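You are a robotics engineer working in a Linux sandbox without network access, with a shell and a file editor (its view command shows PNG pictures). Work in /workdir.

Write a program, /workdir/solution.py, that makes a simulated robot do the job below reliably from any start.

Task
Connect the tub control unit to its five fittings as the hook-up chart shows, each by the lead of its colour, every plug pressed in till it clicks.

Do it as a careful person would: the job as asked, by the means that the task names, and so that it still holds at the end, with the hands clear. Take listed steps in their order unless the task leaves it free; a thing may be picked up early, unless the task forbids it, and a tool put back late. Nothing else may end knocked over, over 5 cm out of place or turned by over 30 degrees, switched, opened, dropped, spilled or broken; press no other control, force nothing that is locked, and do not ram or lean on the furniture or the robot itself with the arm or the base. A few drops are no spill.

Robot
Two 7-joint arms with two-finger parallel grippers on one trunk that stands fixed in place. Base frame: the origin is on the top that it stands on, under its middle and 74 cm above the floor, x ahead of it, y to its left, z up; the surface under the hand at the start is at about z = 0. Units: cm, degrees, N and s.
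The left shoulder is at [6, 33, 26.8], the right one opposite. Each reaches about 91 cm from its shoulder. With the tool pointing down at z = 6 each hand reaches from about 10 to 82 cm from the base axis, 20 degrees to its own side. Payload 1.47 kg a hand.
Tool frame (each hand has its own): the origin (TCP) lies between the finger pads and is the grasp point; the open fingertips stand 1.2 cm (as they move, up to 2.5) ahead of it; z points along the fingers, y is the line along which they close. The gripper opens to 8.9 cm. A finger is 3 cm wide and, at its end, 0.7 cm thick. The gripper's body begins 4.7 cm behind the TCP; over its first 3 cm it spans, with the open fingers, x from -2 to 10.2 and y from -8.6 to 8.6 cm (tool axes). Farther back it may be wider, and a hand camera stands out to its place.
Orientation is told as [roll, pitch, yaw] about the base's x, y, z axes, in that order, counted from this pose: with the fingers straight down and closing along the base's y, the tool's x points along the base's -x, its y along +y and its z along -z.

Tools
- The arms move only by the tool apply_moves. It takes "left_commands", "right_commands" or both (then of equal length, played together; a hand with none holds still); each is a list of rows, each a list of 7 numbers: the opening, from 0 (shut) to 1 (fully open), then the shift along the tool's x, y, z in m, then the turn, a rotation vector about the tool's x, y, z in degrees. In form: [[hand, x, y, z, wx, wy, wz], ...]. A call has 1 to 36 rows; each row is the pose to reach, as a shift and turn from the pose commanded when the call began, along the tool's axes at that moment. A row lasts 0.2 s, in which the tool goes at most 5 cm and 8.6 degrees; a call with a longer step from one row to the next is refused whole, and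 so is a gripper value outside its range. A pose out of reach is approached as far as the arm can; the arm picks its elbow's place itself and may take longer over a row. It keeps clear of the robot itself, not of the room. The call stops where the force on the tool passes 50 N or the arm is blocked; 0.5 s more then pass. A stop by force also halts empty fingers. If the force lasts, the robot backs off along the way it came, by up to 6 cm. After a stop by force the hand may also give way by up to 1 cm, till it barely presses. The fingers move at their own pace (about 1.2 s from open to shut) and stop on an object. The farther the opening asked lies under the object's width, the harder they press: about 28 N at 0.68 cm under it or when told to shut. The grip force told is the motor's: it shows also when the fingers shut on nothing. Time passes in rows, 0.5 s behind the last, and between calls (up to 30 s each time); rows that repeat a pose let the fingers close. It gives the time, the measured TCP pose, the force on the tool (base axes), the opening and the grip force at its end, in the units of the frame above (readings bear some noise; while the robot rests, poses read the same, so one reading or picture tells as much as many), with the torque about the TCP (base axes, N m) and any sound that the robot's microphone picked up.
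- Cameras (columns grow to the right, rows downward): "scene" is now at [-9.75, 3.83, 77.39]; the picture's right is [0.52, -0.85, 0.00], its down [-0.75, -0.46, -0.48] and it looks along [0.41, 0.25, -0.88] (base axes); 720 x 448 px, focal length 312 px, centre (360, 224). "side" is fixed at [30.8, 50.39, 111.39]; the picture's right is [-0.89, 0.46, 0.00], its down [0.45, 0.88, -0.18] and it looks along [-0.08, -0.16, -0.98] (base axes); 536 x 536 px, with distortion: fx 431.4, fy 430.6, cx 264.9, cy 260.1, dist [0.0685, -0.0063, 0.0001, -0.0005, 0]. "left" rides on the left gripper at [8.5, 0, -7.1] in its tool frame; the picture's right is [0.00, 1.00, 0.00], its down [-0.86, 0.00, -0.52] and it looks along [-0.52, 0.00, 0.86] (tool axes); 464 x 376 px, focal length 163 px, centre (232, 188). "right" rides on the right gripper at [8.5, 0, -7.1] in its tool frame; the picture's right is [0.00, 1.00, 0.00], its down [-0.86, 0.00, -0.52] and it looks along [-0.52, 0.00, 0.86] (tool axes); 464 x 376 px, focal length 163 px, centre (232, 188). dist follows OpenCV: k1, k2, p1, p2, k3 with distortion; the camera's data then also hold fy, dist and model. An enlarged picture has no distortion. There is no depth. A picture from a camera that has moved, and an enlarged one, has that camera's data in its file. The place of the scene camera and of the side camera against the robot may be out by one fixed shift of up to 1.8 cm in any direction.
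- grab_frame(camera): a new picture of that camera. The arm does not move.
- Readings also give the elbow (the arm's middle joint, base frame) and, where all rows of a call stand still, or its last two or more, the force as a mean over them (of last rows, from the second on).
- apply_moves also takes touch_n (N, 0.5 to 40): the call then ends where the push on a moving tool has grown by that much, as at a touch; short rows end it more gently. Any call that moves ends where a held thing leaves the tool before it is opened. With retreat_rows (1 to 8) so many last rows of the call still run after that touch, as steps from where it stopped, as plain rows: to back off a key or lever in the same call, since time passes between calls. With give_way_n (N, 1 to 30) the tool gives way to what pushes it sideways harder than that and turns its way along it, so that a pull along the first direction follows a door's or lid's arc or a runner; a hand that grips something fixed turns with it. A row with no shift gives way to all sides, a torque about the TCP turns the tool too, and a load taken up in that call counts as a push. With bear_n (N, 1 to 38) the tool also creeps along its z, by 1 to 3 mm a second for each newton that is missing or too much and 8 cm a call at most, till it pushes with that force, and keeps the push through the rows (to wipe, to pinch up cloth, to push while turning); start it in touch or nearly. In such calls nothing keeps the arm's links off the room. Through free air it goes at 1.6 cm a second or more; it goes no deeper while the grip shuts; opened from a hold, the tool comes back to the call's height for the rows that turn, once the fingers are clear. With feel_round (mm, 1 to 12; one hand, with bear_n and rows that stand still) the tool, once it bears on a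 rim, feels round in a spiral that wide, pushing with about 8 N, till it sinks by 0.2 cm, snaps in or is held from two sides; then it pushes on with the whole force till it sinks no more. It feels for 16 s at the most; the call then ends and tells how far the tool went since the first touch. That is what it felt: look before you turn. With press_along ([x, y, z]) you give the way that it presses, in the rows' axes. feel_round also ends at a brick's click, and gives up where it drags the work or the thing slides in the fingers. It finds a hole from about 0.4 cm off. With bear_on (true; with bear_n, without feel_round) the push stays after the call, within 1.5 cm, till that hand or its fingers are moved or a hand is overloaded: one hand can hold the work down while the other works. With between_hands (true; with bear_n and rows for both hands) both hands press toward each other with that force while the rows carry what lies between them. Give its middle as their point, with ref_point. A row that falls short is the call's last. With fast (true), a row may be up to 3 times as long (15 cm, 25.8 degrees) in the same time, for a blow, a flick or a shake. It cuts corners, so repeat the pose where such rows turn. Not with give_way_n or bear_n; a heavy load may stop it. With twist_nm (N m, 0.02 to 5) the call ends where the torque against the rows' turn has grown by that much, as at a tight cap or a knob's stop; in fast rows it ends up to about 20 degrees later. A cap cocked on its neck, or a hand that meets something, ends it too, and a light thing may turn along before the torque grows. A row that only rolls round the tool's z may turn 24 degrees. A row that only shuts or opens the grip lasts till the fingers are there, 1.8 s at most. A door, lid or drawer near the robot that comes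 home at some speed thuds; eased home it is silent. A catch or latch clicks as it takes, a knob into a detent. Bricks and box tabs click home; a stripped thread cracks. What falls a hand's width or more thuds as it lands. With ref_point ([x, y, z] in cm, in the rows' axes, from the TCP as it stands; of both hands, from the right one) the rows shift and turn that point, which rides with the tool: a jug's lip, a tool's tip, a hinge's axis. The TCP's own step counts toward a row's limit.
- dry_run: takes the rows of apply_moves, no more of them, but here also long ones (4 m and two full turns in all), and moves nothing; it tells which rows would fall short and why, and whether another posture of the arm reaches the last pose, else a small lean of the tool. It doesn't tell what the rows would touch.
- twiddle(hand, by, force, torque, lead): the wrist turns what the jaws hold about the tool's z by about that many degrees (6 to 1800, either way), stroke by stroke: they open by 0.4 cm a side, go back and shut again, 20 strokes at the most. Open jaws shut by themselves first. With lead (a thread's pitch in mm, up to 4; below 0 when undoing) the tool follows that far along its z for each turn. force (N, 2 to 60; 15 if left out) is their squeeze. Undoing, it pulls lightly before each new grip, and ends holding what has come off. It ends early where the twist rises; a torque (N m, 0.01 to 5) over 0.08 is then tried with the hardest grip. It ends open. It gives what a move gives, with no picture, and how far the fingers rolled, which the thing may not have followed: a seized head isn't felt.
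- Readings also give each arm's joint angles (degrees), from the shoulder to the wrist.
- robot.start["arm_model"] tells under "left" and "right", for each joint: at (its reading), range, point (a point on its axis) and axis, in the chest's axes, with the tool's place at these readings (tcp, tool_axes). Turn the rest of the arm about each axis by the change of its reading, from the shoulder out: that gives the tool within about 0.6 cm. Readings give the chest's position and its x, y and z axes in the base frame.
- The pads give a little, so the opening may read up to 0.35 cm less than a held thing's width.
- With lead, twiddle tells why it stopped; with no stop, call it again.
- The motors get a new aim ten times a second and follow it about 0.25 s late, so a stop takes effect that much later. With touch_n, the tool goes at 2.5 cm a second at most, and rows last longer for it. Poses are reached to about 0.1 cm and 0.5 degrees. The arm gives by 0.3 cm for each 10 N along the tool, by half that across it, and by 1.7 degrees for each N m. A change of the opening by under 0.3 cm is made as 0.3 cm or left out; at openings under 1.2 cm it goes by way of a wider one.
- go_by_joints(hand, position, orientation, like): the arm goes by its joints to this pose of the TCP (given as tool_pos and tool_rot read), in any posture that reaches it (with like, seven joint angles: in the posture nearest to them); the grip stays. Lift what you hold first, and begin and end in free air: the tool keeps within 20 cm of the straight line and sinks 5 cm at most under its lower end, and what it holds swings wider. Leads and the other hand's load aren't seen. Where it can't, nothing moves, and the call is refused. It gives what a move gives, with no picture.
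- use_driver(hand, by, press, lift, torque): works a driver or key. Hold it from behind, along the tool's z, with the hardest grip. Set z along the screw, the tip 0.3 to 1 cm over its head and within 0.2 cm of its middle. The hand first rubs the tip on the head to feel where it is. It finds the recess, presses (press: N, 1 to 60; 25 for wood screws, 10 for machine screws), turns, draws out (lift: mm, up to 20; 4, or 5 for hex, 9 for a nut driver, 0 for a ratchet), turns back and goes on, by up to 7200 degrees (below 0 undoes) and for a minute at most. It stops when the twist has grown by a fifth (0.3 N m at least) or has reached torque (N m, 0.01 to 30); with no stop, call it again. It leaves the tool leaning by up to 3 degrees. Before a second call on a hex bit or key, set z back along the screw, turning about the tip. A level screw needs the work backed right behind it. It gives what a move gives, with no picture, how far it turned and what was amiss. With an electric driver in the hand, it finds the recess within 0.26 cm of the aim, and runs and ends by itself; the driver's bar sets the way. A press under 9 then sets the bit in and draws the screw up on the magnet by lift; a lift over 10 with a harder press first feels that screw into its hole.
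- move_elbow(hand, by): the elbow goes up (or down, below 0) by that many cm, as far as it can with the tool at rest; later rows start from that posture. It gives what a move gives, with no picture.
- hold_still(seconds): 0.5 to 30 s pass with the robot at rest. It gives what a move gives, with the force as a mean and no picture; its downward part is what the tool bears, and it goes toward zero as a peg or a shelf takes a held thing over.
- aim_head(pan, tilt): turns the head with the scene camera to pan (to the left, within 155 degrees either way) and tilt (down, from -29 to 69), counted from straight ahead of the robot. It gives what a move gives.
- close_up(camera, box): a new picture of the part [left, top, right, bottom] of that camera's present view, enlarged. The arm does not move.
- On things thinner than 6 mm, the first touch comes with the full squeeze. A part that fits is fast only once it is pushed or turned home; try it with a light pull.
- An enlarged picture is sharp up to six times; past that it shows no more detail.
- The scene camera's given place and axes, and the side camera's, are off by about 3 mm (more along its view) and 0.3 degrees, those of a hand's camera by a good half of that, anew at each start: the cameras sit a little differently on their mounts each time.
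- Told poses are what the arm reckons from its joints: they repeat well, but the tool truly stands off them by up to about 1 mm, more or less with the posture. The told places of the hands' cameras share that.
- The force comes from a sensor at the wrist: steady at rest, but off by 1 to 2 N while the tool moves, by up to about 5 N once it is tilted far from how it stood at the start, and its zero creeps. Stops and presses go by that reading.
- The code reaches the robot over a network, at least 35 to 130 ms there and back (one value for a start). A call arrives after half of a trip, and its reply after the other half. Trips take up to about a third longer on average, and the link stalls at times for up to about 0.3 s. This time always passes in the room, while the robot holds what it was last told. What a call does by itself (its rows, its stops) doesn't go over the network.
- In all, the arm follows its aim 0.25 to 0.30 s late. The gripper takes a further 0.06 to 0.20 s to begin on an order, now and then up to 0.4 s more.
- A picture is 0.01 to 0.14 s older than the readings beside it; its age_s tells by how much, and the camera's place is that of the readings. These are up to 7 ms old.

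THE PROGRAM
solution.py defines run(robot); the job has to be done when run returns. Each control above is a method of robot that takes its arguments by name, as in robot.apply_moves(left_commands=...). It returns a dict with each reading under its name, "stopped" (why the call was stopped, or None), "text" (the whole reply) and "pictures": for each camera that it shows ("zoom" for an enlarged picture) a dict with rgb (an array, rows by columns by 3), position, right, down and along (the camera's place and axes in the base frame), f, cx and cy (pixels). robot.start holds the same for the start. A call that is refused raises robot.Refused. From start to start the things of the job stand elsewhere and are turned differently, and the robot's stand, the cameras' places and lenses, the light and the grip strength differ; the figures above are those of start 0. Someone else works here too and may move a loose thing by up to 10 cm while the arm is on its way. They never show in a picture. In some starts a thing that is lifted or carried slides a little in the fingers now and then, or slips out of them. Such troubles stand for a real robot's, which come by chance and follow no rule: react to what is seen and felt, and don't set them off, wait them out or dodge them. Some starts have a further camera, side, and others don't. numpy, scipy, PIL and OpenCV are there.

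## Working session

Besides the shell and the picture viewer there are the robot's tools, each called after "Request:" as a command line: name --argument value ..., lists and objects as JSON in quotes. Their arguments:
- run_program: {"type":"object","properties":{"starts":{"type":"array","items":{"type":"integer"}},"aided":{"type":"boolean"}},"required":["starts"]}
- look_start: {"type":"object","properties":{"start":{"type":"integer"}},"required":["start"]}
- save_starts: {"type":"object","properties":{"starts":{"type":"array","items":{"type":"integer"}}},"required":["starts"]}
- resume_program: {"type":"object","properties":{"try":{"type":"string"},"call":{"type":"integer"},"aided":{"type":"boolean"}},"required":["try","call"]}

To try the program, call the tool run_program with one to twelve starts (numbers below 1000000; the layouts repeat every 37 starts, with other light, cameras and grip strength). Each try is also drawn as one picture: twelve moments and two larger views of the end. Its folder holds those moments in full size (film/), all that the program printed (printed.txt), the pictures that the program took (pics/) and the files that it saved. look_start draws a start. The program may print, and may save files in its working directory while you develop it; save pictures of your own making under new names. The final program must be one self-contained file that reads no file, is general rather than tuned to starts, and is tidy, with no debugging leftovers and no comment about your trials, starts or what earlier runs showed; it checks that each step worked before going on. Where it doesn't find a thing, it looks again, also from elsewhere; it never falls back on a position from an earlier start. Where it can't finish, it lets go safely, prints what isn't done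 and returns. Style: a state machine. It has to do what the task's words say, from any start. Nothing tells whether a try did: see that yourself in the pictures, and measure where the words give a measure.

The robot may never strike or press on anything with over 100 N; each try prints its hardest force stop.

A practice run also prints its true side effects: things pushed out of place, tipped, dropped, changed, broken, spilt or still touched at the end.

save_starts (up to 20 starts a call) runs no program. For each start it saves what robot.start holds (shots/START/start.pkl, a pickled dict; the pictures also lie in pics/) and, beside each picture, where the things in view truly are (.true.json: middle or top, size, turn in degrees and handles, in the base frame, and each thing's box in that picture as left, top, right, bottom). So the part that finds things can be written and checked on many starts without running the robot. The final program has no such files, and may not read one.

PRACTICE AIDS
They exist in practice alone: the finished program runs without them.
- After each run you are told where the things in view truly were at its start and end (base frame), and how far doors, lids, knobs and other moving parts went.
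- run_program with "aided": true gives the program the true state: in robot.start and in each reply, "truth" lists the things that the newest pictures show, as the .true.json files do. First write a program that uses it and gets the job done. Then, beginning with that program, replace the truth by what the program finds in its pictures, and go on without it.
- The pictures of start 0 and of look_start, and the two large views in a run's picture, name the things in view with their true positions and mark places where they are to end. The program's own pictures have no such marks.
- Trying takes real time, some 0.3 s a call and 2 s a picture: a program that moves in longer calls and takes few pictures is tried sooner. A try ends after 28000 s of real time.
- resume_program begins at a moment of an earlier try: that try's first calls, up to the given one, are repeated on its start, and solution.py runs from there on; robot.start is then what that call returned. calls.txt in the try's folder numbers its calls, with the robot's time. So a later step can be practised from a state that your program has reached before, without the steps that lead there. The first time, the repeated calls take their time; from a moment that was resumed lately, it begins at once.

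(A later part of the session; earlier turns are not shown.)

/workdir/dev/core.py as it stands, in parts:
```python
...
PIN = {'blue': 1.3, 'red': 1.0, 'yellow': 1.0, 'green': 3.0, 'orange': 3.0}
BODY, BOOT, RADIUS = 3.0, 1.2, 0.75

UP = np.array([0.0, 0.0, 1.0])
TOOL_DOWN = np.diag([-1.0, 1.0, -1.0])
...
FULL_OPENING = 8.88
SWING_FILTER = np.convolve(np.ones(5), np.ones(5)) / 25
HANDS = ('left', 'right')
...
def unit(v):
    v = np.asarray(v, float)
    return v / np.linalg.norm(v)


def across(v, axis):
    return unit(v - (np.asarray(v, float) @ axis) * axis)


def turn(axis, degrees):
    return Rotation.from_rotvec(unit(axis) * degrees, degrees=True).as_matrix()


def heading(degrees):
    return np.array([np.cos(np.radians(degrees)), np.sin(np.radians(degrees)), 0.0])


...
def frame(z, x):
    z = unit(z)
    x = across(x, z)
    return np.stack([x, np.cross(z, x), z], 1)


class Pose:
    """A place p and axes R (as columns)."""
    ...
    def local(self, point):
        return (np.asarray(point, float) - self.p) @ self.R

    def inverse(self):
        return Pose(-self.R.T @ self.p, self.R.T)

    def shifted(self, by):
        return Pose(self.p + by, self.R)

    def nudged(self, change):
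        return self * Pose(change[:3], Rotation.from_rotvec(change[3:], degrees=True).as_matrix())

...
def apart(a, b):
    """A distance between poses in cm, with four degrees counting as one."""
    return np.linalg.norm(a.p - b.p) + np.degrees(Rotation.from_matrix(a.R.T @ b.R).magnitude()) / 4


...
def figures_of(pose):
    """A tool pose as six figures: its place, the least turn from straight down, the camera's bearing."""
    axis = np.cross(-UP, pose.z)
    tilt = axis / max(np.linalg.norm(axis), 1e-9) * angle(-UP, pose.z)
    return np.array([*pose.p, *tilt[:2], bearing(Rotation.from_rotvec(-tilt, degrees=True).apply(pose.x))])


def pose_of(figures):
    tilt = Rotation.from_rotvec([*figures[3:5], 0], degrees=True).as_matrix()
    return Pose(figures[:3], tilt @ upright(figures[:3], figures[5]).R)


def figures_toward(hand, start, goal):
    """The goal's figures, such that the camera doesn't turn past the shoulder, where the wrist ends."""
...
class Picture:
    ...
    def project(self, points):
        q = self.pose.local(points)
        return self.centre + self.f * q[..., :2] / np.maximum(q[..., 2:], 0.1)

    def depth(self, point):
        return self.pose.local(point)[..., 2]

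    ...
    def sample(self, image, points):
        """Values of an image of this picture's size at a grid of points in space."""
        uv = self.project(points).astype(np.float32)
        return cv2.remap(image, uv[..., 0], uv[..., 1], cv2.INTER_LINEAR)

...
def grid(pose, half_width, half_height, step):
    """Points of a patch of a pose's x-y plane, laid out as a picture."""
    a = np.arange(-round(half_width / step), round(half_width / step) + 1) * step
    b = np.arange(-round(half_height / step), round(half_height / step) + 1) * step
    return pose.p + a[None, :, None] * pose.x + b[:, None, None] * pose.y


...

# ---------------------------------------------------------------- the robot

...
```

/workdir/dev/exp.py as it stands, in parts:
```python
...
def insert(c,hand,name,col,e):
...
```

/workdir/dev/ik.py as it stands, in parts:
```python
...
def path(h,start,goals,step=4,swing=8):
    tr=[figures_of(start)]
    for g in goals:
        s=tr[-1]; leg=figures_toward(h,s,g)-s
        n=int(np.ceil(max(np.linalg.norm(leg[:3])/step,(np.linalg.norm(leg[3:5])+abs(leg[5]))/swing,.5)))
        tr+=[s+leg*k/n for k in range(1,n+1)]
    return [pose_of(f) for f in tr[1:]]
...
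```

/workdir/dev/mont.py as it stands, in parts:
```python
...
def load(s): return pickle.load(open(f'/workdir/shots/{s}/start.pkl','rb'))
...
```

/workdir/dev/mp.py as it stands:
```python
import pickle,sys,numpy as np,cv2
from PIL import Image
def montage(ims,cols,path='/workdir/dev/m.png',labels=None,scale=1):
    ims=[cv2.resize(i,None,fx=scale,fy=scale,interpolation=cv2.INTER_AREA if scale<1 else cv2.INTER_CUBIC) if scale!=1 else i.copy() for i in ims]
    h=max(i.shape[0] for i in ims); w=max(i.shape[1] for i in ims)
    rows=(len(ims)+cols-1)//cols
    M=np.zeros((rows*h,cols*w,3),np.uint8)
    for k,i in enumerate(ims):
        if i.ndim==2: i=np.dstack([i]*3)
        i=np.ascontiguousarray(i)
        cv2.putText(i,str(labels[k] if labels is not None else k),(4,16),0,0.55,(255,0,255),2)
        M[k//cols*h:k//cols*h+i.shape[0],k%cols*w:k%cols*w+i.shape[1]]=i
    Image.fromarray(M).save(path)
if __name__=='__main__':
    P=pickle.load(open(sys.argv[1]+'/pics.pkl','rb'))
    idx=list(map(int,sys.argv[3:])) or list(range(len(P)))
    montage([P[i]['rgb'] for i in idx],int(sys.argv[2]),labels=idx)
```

View /workdir/dev/m1.png

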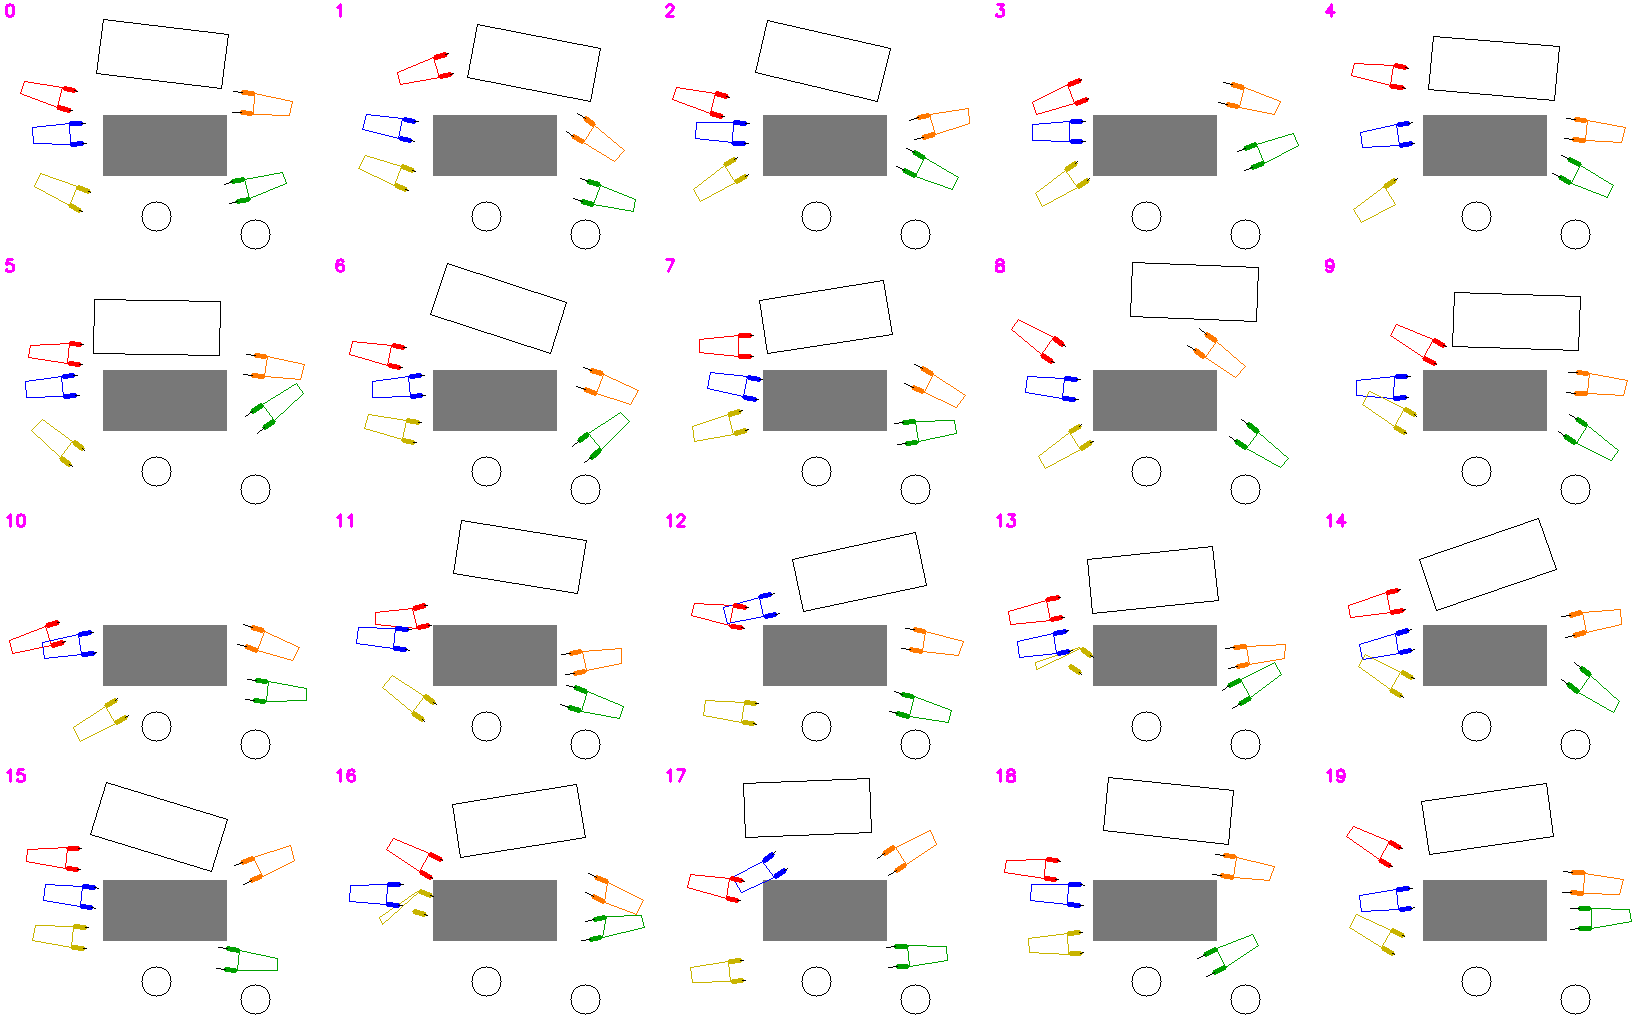

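View /workdir/dev/m.png

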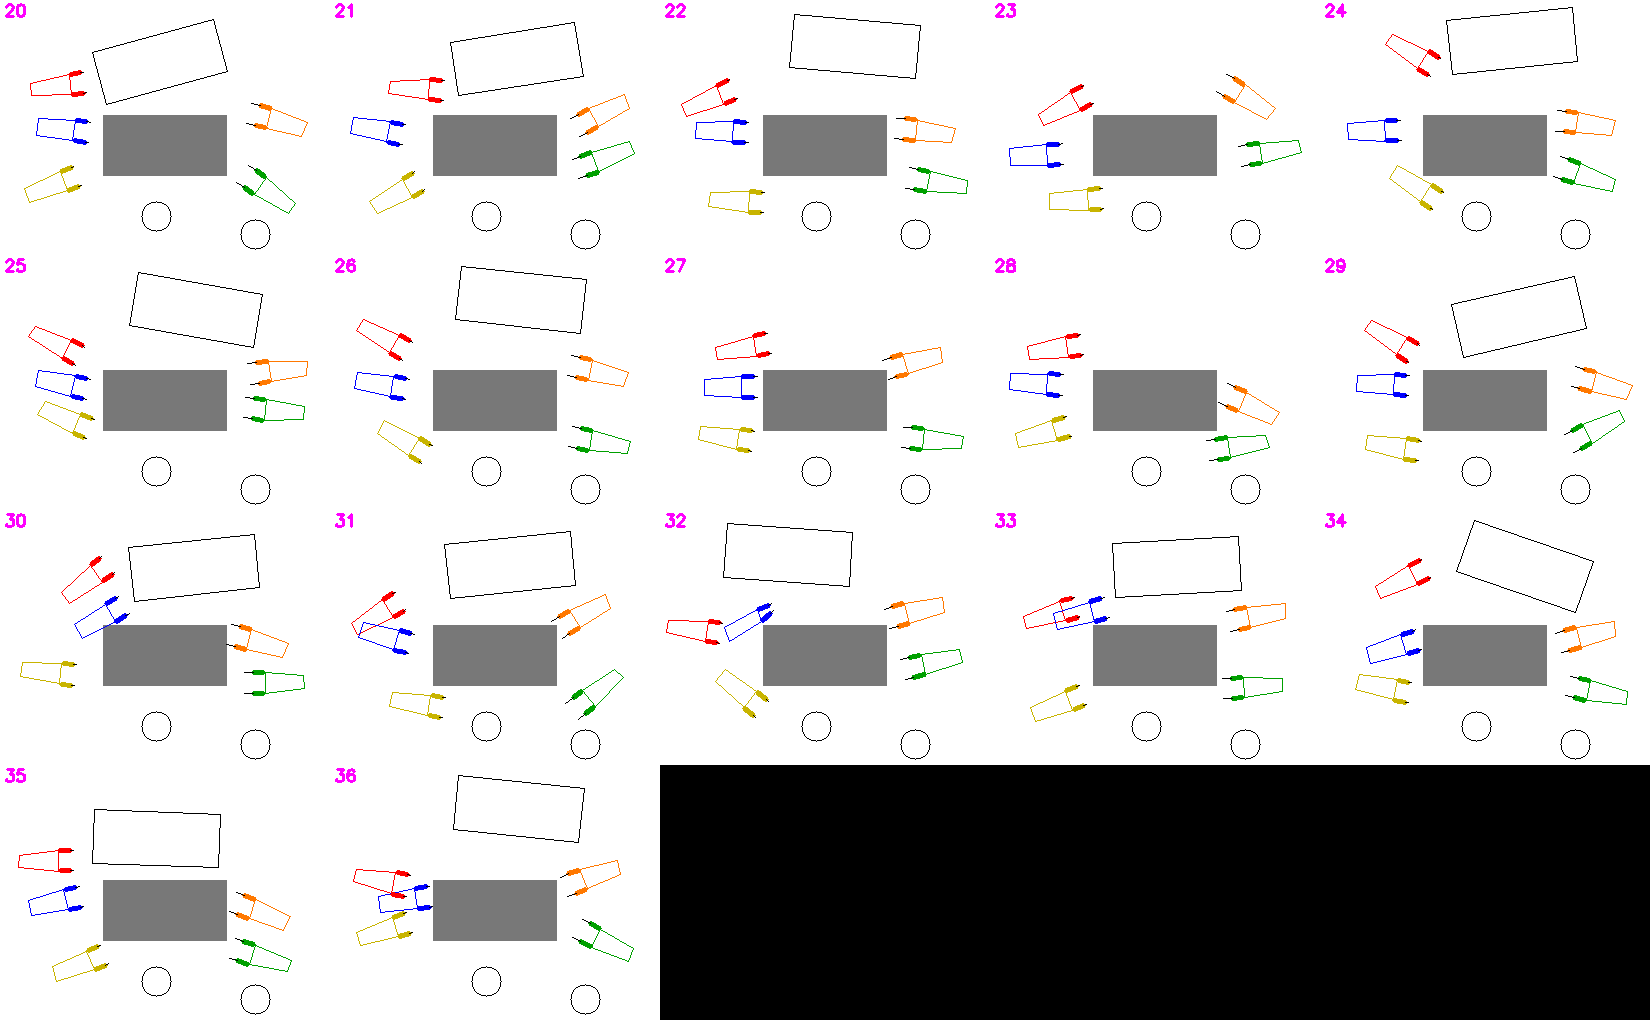

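```bash
cd /workdir; python3 - <<'E'
import sys,pickle
sys.path.insert(0,'dev')
from core import *
from mp import montage
D=pickle.load(open('runs/006_start0/D.pkl','rb'))
montage([D['leftleads'].rgb,D['first'].rgb,D['rightleads'].rgb,D['chart'].rgb,D['views'][0][1].rgb,D['views'][1][1].rgb],3)
print(D['views'][0][1].rgb.shape)
E
```

```text
(376, 464, 3)
```

View /workdir/dev/m.png

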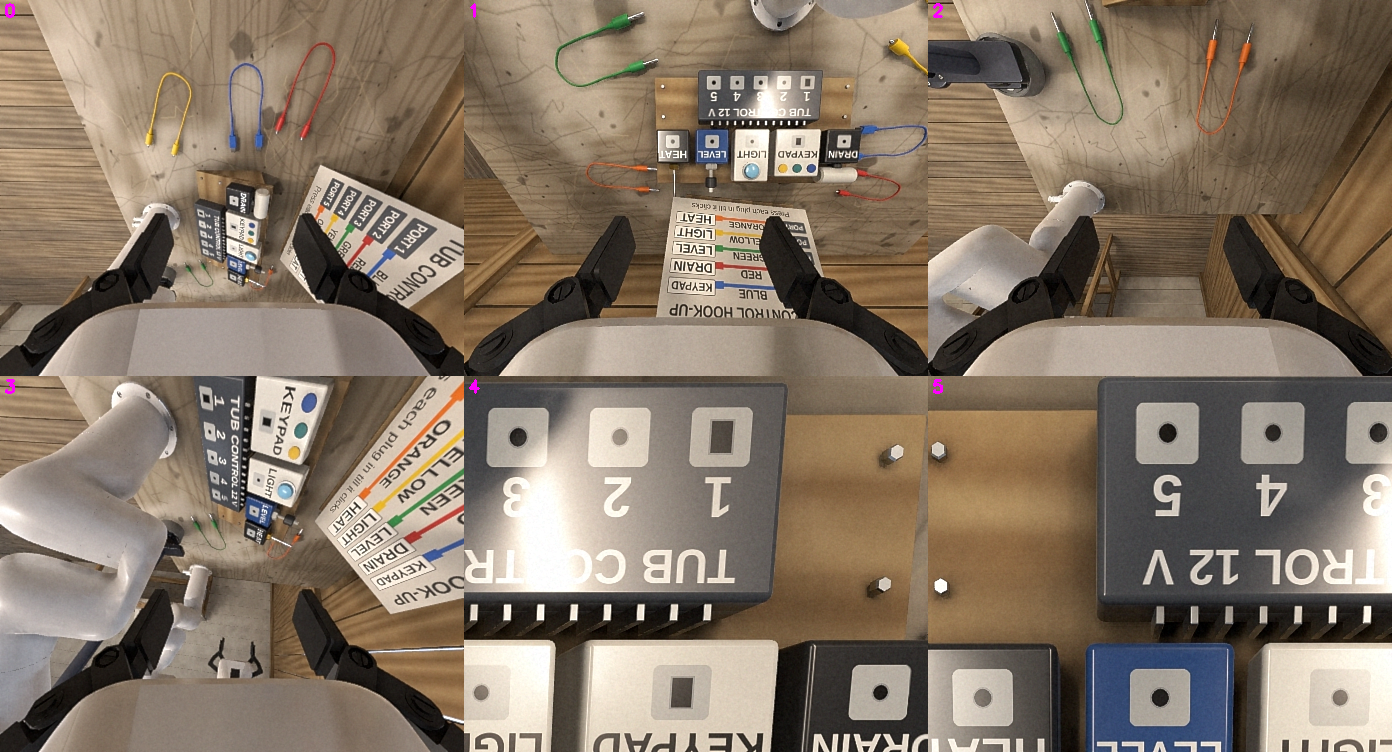

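```bash
cd /workdir; mkdir -p old; cp dev/core.py dev/plugs.py dev/exp.py old/; grep -h -B1 -A1 "heard\|\['t'" runs/0{18,19,20,21}_start0/printed.txt | head -20; grep -h -i "row" runs/0{07,08,09,10}_start0/printed.txt | cut -c1-400 | head -8
```

```text
5 [-8.82  0.09  0.39] axis [-0.   -0.01 -1.  ] F [-0.73 -1.95 16.97] M [-0.19  0.08 -0.02] []
6 [-8.83  0.08  0.02] axis [-0. -0. -1.] F [ 0.25 -1.38 16.11] M [-0.08  0.02 -0.01] ['heard: snap']
7 [-8.84  0.09 -0.06] axis [-0. -0. -1.] F [-0.01 -0.31 15.65] M [-0.15  0.01 -0.  ] []
1 65 0 right hand would fall short: row 2, 3, 4 (row 2: the arm would meet the other arm; short by 7.4 cm and 0.0 degrees; no clear posture reaches the last pose from here)
1 75 0 right hand would fall short: row 1, 2, 3, 4 (row 1: the arm would meet the other arm; short by 1.4 cm and 2.0 degrees; no clear posture reaches the last pose from here; it does with the tool turned by [-12.0, 8.0, 26.0] degrees about the base axes)
1 85 0 right hand would fall short: row 2, 3, 4 (row 2: the arm would meet the other arm; short by 6.2 cm and 0.0 degrees; no clear posture reaches the last pose from here; it does with the tool turned by [-13.0, 3.0, 27.0] degrees about the base axes)
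1 65 20 right hand would fall short: row 2, 3, 4 (row 2: the arm would meet the other arm; short by 4.0 cm and 0.0 degrees; no clear posture reaches the last pose from here; it does with the tool turned by [-8.0, 6.0, 11.0] degrees about the base axes)
1 75 20 right hand would fall short: row 2, 3, 4 (row 2: the arm would meet the other arm; short by 1.7 cm and 0.0 degrees; no clear posture reaches the last pose from here; it does with the tool turned by [-7.0, 4.0, 13.0] degrees about the base axes)
2 65 0 right hand would fall short: row 1, 2, 3, 4 (row 1: the arm would meet the other arm; short by 1.2 cm and 1.0 degrees; no clear posture reaches the last pose from here)
2 75 0 right hand would fall short: row 2, 3, 4 (row 2: the arm would meet the other arm; short by 7.0 cm and 0.0 degrees; no clear posture reaches the last pose from here)
2 85 0 right hand would fall short: row 2, 3, 4 (row 2: the arm would meet the other arm; short by 3.4 cm and 0.0 degrees; no clear posture reaches the last pose from here; it does with the tool turned by [-13.0, 3.0, 27.0] degrees about the base axes)
```

```bash
cd /workdir; python3 - <<'E'
s=open('dev/core.py').read()
i=s.index('# ---------------------------------------------------------------- the robot')
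head=s[:i]
open('dev/core.py','w').write(head.rstrip()+'\n')
E
cat > dev/body.py <<'E'
from core import *

# ---------------------------------------------------------------- the robot


class Setback(Exception):
    """A step did not work out. The job goes on from what the hands then hold."""


class Body:
    """The robot's controls in terms of poses in the base frame."""

    def __init__(self, robot):
        self.robot, self.state, self.sounds = robot, robot.start, []
        self.grip = {hand: 1.0 for hand in HANDS}
        self.mount = {hand: np.zeros(6) for hand in HANDS}
        self.lens = {hand: robot.start['pictures'][hand] for hand in HANDS}
        self.camera = {hand: self.pose(hand).inverse() * Picture(self.lens[hand]).told for hand in HANDS}

    def do(self, control, **arguments):
        self.state = getattr(self.robot, control)(**arguments)
        self.sounds += [line for line in self.state['text'].splitlines() if line.startswith('heard')]

    def pose(self, hand):
        turned = Rotation.from_euler('xyz', self.state[hand + '_tool_rot'], degrees=True)
        return Pose(self.state[hand + '_tool_pos'], turned.as_matrix() @ TOOL_DOWN)

    def joints(self, hand):
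        return np.array(self.state[hand + '_joint angles'])

    def force(self, hand):
        return np.array(self.state.get(hand + '_mean force', self.state[hand + '_wrist_force']))

    def opening(self, hand):
        return self.state[hand + '_gripper_width']

    def holds_plug(self, hand):
        return self.grip[hand] == 0 and 1.25 < self.opening(hand) < 1.9

    def rest(self, seconds):
        self.do('hold_still', seconds=seconds)

    def raise_elbow(self, hand):
        self.do('move_elbow', hand=hand, by=25)

    def rows(self, hand, start, poses):
        return [[self.grip[hand], *map(float, start.local(pose.p) / 100),
                 *map(float, Rotation.from_matrix(start.R.T @ pose.R).as_rotvec(degrees=True))]
                for pose in poses]

    def track(self, ways, step, swing):
        """The figures of each hand, row by row, from where it is through its list of poses."""
        track = [np.array([figures_of(self.pose(hand)) for hand in ways])]
        for goals in zip(*ways.values()):
            start = track[-1]
            leg = np.array([figures_toward(*args) for args in zip(ways, start, goals)]) - start
            turned = np.linalg.norm(leg[:, 3:5], axis=1) + np.abs(leg[:, 5])
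            count = int(np.ceil(max(np.linalg.norm(leg[:, :3], axis=1).max() / step, turned.max() / swing, 0.5)))
            track += [start + leg * row / count for row in range(1, count + 1)]
        return np.array(track)

    def follow(self, ways, step=4.0, swing=8.0, settle=2, smooth=False, **options):
        """Takes each hand through its list of poses, all in step. False if it didn't get there.

        Smooth moves are averaged over the period of a hanging lead, so that it hardly swings.
        """
        track = self.track(ways, step, swing)
        calls = int(np.ceil((len(track) - 1) / min(24, 168 // swing)))
        for rows in np.array_split(np.arange(1, len(track)), calls):
            part = track[rows[0] - 1:rows[-1] + 1]
            if smooth:
                part = np.pad(part, ((7, 8), (0, 0), (0, 0)), 'edge')
                part = np.concatenate([part[:1], sliding_window_view(part, 9, 0) @ SWING_FILTER])
            part = np.pad(part, ((0, settle if rows[-1] == len(track) - 1 else 0), (0, 0), (0, 0)), 'edge')[:37]
            poses = {hand: [pose_of(figures) for figures in part[:, k]] for k, hand in enumerate(ways)}
            self.do('apply_moves', **options, **{
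                hand + '_commands': self.rows(hand, poses[hand][0], poses[hand][1:]) for hand in ways})
            if self.state['stopped'] or any(apart(self.pose(hand), poses[hand][-1]) > 1.5 for hand in ways):
                return False
        return True

    def attempt(self, hand, *poses, **options):
        return self.follow({hand: poses}, **options)

    def move_both(self, ways, **options):
        if not self.follow(ways, **options):
            raise Setback(self.state['stopped'] or 'a pose was out of reach')

    def move(self, hand, *poses, **options):
        self.move_both({hand: poses}, **options)

    def can_reach(self, hand, *poses):
        way = [pose_of(figures) for figures in self.track({hand: poses}, 20.0, 30.0)[:, 0]]
        return 'fall short' not in self.robot.dry_run(**{hand + '_commands': self.rows(hand, way[0], way[1:])})['text']

    def nudge(self, hand, shift, rows=3, **options):
        """Shifts the pose that the hand is told to keep, whatever pushes it off that pose."""
        start = self.pose(hand)
        self.do('apply_moves', **options, **{hand + '_commands': self.rows(hand, start, [start.shifted(shift)] * rows)})

    def set_opening(self, hand, cm):
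        self.grip[hand] = float(np.clip(cm / FULL_OPENING, 0, 1))
        self.nudge(hand, np.zeros(3), 2)

    def look(self, hand):
        return Picture(self.robot.grab_frame(camera=hand)['pictures'][hand], self.mount[hand])

    def look_at(self, hand, points, margin=6):
        """An enlarged picture of the part of a hand camera's view that holds these points."""
        view = Picture(self.lens[hand])
        view.pose = (self.pose(hand) * self.camera[hand]).nudged(self.mount[hand])
        size = view.size.astype(float)
        uv = view.project(np.reshape(points, (-1, 3)))
        low, high = np.clip(uv.min(0) - margin, 0, size), np.clip(uv.max(0) + margin, 0, size)
        span = size * np.clip(((high - low) / size).max(), 1 / 6, 1)
        corner = np.clip((low + high - span) / 2, 0, size - span)
        box = [float(v) for v in (*corner, *(corner + span))]
        return Picture(self.robot.close_up(camera=hand, box=box)['pictures']['zoom'], self.mount[hand])
E
cat > dev/plugs.py <<'E'
from core import *

# ---------------------------------------------------------------- seeing plugs

# Hue range (degrees) and least saturation of each lead's colour.
SHADES = {'red': (-20, 11, 0.5), 'orange': (11, 28, 0.6), 'yellow': (37, 62, 0.55),
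          'green': (80, 170, 0.25), 'blue': (200, 250, 0.33)}


def colour_mask(picture, colour):
    low, high, saturation = SHADES[colour]
    smooth = cv2.GaussianBlur(picture.rgb.astype(np.float32) / 255, (0, 0), 0.5 + picture.f / 1500)
    hue, sat, value = cv2.split(cv2.cvtColor(smooth, cv2.COLOR_RGB2HSV))
    return (((hue - low) % 360 < high - low) & (sat > saturation) & (value > 0.12)).astype(np.uint8)


def plug_stencil(direction, step):
    """Weights that answer to a plug's body and boot with nothing of its colour around."""
    points = grid(Pose([0, 0, 0], np.eye(3)), 3.2, 3.2, step)
    along, aside = points @ heading(direction), np.abs(points @ heading(direction + 90))
    zones = [((np.abs(along) < 1.4) & (aside < 0.62), 0.8),
             ((along < -1.5) & (along > -2.9) & (aside < 0.2), 0.2),
             ((np.abs(along) < 1.5) & (aside > 1.0) & (aside < 1.4), -0.4),
             ((along > 1.75) & (along < 2.4) & (aside < 0.8), -0.25),
             ((along < -1.9) & (along > -2.9) & (aside > 0.6) & (aside < 1.1), -0.25)]
    return sum(zone * weight / zone.sum() for zone, weight in zones).astype(np.float32)


def spot_plugs(picture, mask, plane, half_width, half_height, directions, step=0.15):
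    """Plug-shaped patches on a plane, best first: (score, the body's middle, the tip's direction)."""
    points = grid(plane, half_width, half_height, step)
    flat = picture.sample(mask.astype(np.float32), points)
    scores = np.array([cv2.filter2D(flat, -1, plug_stencil(d, step), borderType=cv2.BORDER_CONSTANT)
                       for d in directions])
    best, found = scores.max(0), []
    while best.max() > 0.5 and len(found) < 12:
        at = np.unravel_index(best.argmax(), best.shape)
        found.append((best[at], points[at], plane.R @ heading(directions[scores[:, at[0], at[1]].argmax()])))
        best[np.linalg.norm(points - points[at], axis=-1) < 1.6] = 0
    return found


def plug_pose(middle, axis, wide):
    """A plug's pose: origin in the body's front face, z to the tip, y the wide way."""
    axis = unit(axis)
    return Pose(middle + axis * BODY / 2, frame(axis, np.cross(wide, axis)))


def middle_of(plug):
    return plug.at([0, 0, -BODY / 2])


def plug_shape(colour):
    """Corner points of a plug's body and of its boot."""
    ring = np.array([heading(a) for a in range(0, 360, 10)])
    if colour == FLAT:
        edge = 0.21
        core = np.array([[x * (RADIUS - edge), y * (0.83 - edge), z]
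                         for x in (-1, 1) for y in (-1, 1) for z in (-edge, edge - BODY)])
        ball = np.array([unit(v) for v in np.indices((3, 3, 3)).reshape(3, -1).T - 1 if v.any()])
        body = (core[:, None] + edge * ball).reshape(-1, 3)
    else:
        body = np.concatenate([ring * radius - UP * back for radius, back in
                               ((0.63, 0), (RADIUS, 0.12), (RADIUS, BODY - 0.12), (0.63, BODY))])
    return body, np.concatenate([ring * 0.47 - UP * BODY, ring * 0.28 - UP * (BODY + BOOT)])


def outline_distance(corners, pixels):
    """Distance of pixels outside (below 0: inside) the convex outline of some corners."""
    hull = corners[cv2.convexHull(corners.astype(np.float32), returnPoints=False)[:, 0]]
    edges = np.roll(hull, -1, 0) - hull
    normals = edges[:, ::-1] * [1, -1] / np.maximum(np.linalg.norm(edges, axis=1, keepdims=True), 1e-9)
    return (pixels @ normals.T - (hull * normals).sum(1)).max(1)


def outline_misses(picture, pixels, plug, shape):
    parts = [outline_distance(picture.project(plug.at(part)), pixels) for part in shape]
    return (np.min(parts, 0) + 0.5) * picture.depth(plug.p) / picture.f


def outline_pixels(picture, mask, plug, shape, reach):
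    """Edge pixels of a colour's patches near a plug's expected outline."""
    contours = cv2.findContours(mask, cv2.RETR_EXTERNAL, cv2.CHAIN_APPROX_NONE)[0]
    pixels = np.concatenate([c[:, 0] for c in contours if len(c) > 20] + [np.zeros((0, 2))]).astype(float)
    pixels = pixels[((pixels > 0) & (pixels < picture.size - 1)).all(1)]
    pixels = pixels[np.abs(outline_misses(picture, pixels, plug, shape)) < reach]
    return pixels[::max(1, len(pixels) // 200)]


def overlap(picture, mask, plug, shape):
    """How well a colour's patch and a plug's outline cover each other, from 0 to 1."""
    drawn = np.zeros_like(mask)
    for part in shape:
        hull = cv2.convexHull(picture.project(plug.at(part)).astype(np.float32))
        cv2.fillConvexPoly(drawn, np.int32(hull * 16), 1, shift=4)
    near = cv2.distanceTransform(1 - drawn, cv2.DIST_L2, 3) < 0.4 * picture.f / picture.depth(plug.p)
    return (drawn & mask).sum() / max(((drawn | mask) * near).sum(), 1)


def fit_plug(colour, pictures, guess, leeway):
    """The plug pose whose outline fits the pictures, and how well it does in the worst of them.

    leeway: how far the guess may be off, along and about its own axes.
    """
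    shape, middle = plug_shape(colour), Pose([0, 0, -BODY / 2], np.eye(3))
    views = [(picture, colour_mask(picture, colour)) for picture in pictures]
    leeway, change = np.array(leeway, float), np.zeros(6)

    def posed(state):
        return (guess * middle).nudged(state * leeway) * middle.inverse()

    def residuals(state, edges, scale):
        plug, out = posed(state), [state * 0.1]
        for picture, pixels in edges:
            miss = outline_misses(picture, pixels, plug, shape) / scale
            out.append(np.sign(miss) * np.sqrt(np.log1p(miss ** 2) * 10 / len(pixels)))
        return np.concatenate(out)

    for reach, scale in ((0.8, 0.25), (0.4, 0.08), (0.2, 0.03)):
        edges = [(picture, outline_pixels(picture, mask, posed(change), shape, reach)) for picture, mask in views]
        if min(len(pixels) for _, pixels in edges) < 20:
            return guess, 0.0
        change = least_squares(residuals, change, max_nfev=25, ftol=1e-4, args=(edges, scale)).x
    plug = posed(change)
    return plug, min(overlap(picture, mask, plug, shape) for picture, mask in views)


def crossing(first, second):
    """The point on the first of two rays (origin, direction) that is nearest to the second."""
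    lengths = np.linalg.lstsq(np.stack([first[1], -second[1]], 1), second[0] - first[0], rcond=None)[0]
    return first[0] + lengths[0] * first[1]


def around(point, reach):
    """The corners of a cube about a point."""
    return point + reach * (np.indices((2, 2, 2)).reshape(3, -1).T * 2 - 1)
E
sed -i "s/^BODY, BOOT, RADIUS = 3.0, 1.2, 0.75/BODY, BOOT, RADIUS = 3.0, 1.2, 0.75\nFLAT = 'blue'           # its plugs are oblong and go in with their wide way up the slope/" dev/core.py
cat > dev/room.py <<'E'
from core import *

# ---------------------------------------------------------------- keeping clear of things


def block(pose, low, high):
    """A box in a pose's axes as planes: outward normals, and their distances from the origin."""
    normals = np.concatenate([pose.R.T, -pose.R.T])
    return normals, normals @ pose.p + np.concatenate([high, np.negative(low)])


def cut(*solids):
    return tuple(np.concatenate(part) for part in zip(*solids))


def distance_to(solids, points):
    return np.min([(points @ normals.T - limits).max(-1) for normals, limits in solids], 0)


def board_solids(board):
    """The slab, the control unit and the row of fittings, each filled in down to the table."""
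    level = Pose(board.p, frame(UP, board.x))
    plan = block(level, [-20.7, -2.3, -50], [20.7, 19.2, 50])
    return [cut(plan, block(board, [-50, -50, -50], [50, 50, -3.2])),
            cut(plan, block(board, [-12.3, -2.5, -50], [12.3, 50, 0.2])),
            cut(plan, block(board, [-50, 8.5, -50], [50, 50, 0.6]))]


def chart_solid(chart):
    """The sheet and the room behind it."""
    level = Pose(chart.p, frame(UP, chart.x))
    return cut(block(chart, [-21.5, -50, -50], [21.5, 50, 0.5]), block(level, [-50, -9.5, -50], [50, 11, 14]))


def gripper_points(opening):
    """Points on the outside of a gripper with its camera, in the tool frame."""
    half = opening / 2
    boxes = [((-1.5, 1.5), half + 0.8, (1.0, 2.55)), ((-1.5, 1.5), half + 1.5, (-2.0, 1.0)),
             ((-1.8, 1.8), half + 3.4, (-4.0, -2.0)), ((-1.8, 1.8), half + 5.3, (-7.0, -4.0)),
             ((-3.8, 3.8), 4.8, (-30.0, -6.0)), ((-5.5, 0.0), 3.5, (-12.0, -8.0)), ((3.6, 11.2), 2.2, (-12.0, -6.5))]
    return np.concatenate([np.stack(np.meshgrid(np.linspace(*x, 3), np.linspace(-y, y, 5), np.linspace(*z, 4)), -1)
                           .reshape(-1, 3) for x, y, z in boxes])


def grip_from_above(plug, flat, camera_to_tip, lean):
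    """Tool pose for a lying plug. The gripper leans toward the cord; its fingertips clear what the plug lies on."""
    top = across(UP, plug.z)
    if flat:
        top = max((plug.x, -plug.x, plug.y, -plug.y), key=lambda face: face @ top)
    R = turn(np.cross(plug.z, top), lean) @ frame(-top, plug.z if camera_to_tip else -plug.z)
    corners = np.array([[-1.5, 0, 2.55], [1.5, 0, 2.55]]) @ R.T
    lowest = corners[np.argmin(corners @ top)] if lean else corners.mean(0)
    return Pose(middle_of(plug) - 0.6 * top + np.sign(lean) * 0.7 * plug.z - lowest, R)
E
sed -i 's/^from core import \*/from plugs import */' dev/room.py
python3 - <<'E'
import sys
sys.path.insert(0,'/workdir/dev')
from room import *
np.set_printoptions(precision=2,suppress=True)
P=plug_pose(np.array([0,0,.75]),[1,0,0],[0,1,0])
for c in (0,1):
  for l in (-20,0,20):
    T=grip_from_above(P,False,c,l); print(c,l,T.p,T.z,T.x,T.at([[-1.5,0,2.55],[1.5,0,2.55]]).ravel())
E
```

```text
0 -20 [-1.24  0.    3.06] [-0.34  0.   -0.94] [-0.94  0.    0.34] [-0.7   0.    0.15 -3.52  0.    1.18]
0 0 [0.  0.  2.7] [ 0.  0. -1.] [-1.  0.  0.] [ 1.5   0.    0.15 -1.5   0.    0.15]
0 20 [1.24 0.   3.06] [ 0.34  0.   -0.94] [-0.94  0.   -0.34] [3.52 0.   1.18 0.7  0.   0.15]
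1 -20 [-1.24  0.    3.06] [-0.34  0.   -0.94] [ 0.94  0.   -0.34] [-3.52  0.    1.18 -0.7   0.    0.15]
1 0 [0.  0.  2.7] [ 0.  0. -1.] [1. 0. 0.] [-1.5   0.    0.15  1.5   0.    0.15]
1 20 [1.24 0.   3.06] [ 0.34  0.   -0.94] [0.94 0.   0.34] [0.7  0.   0.15 3.52 0.   1.18]
```

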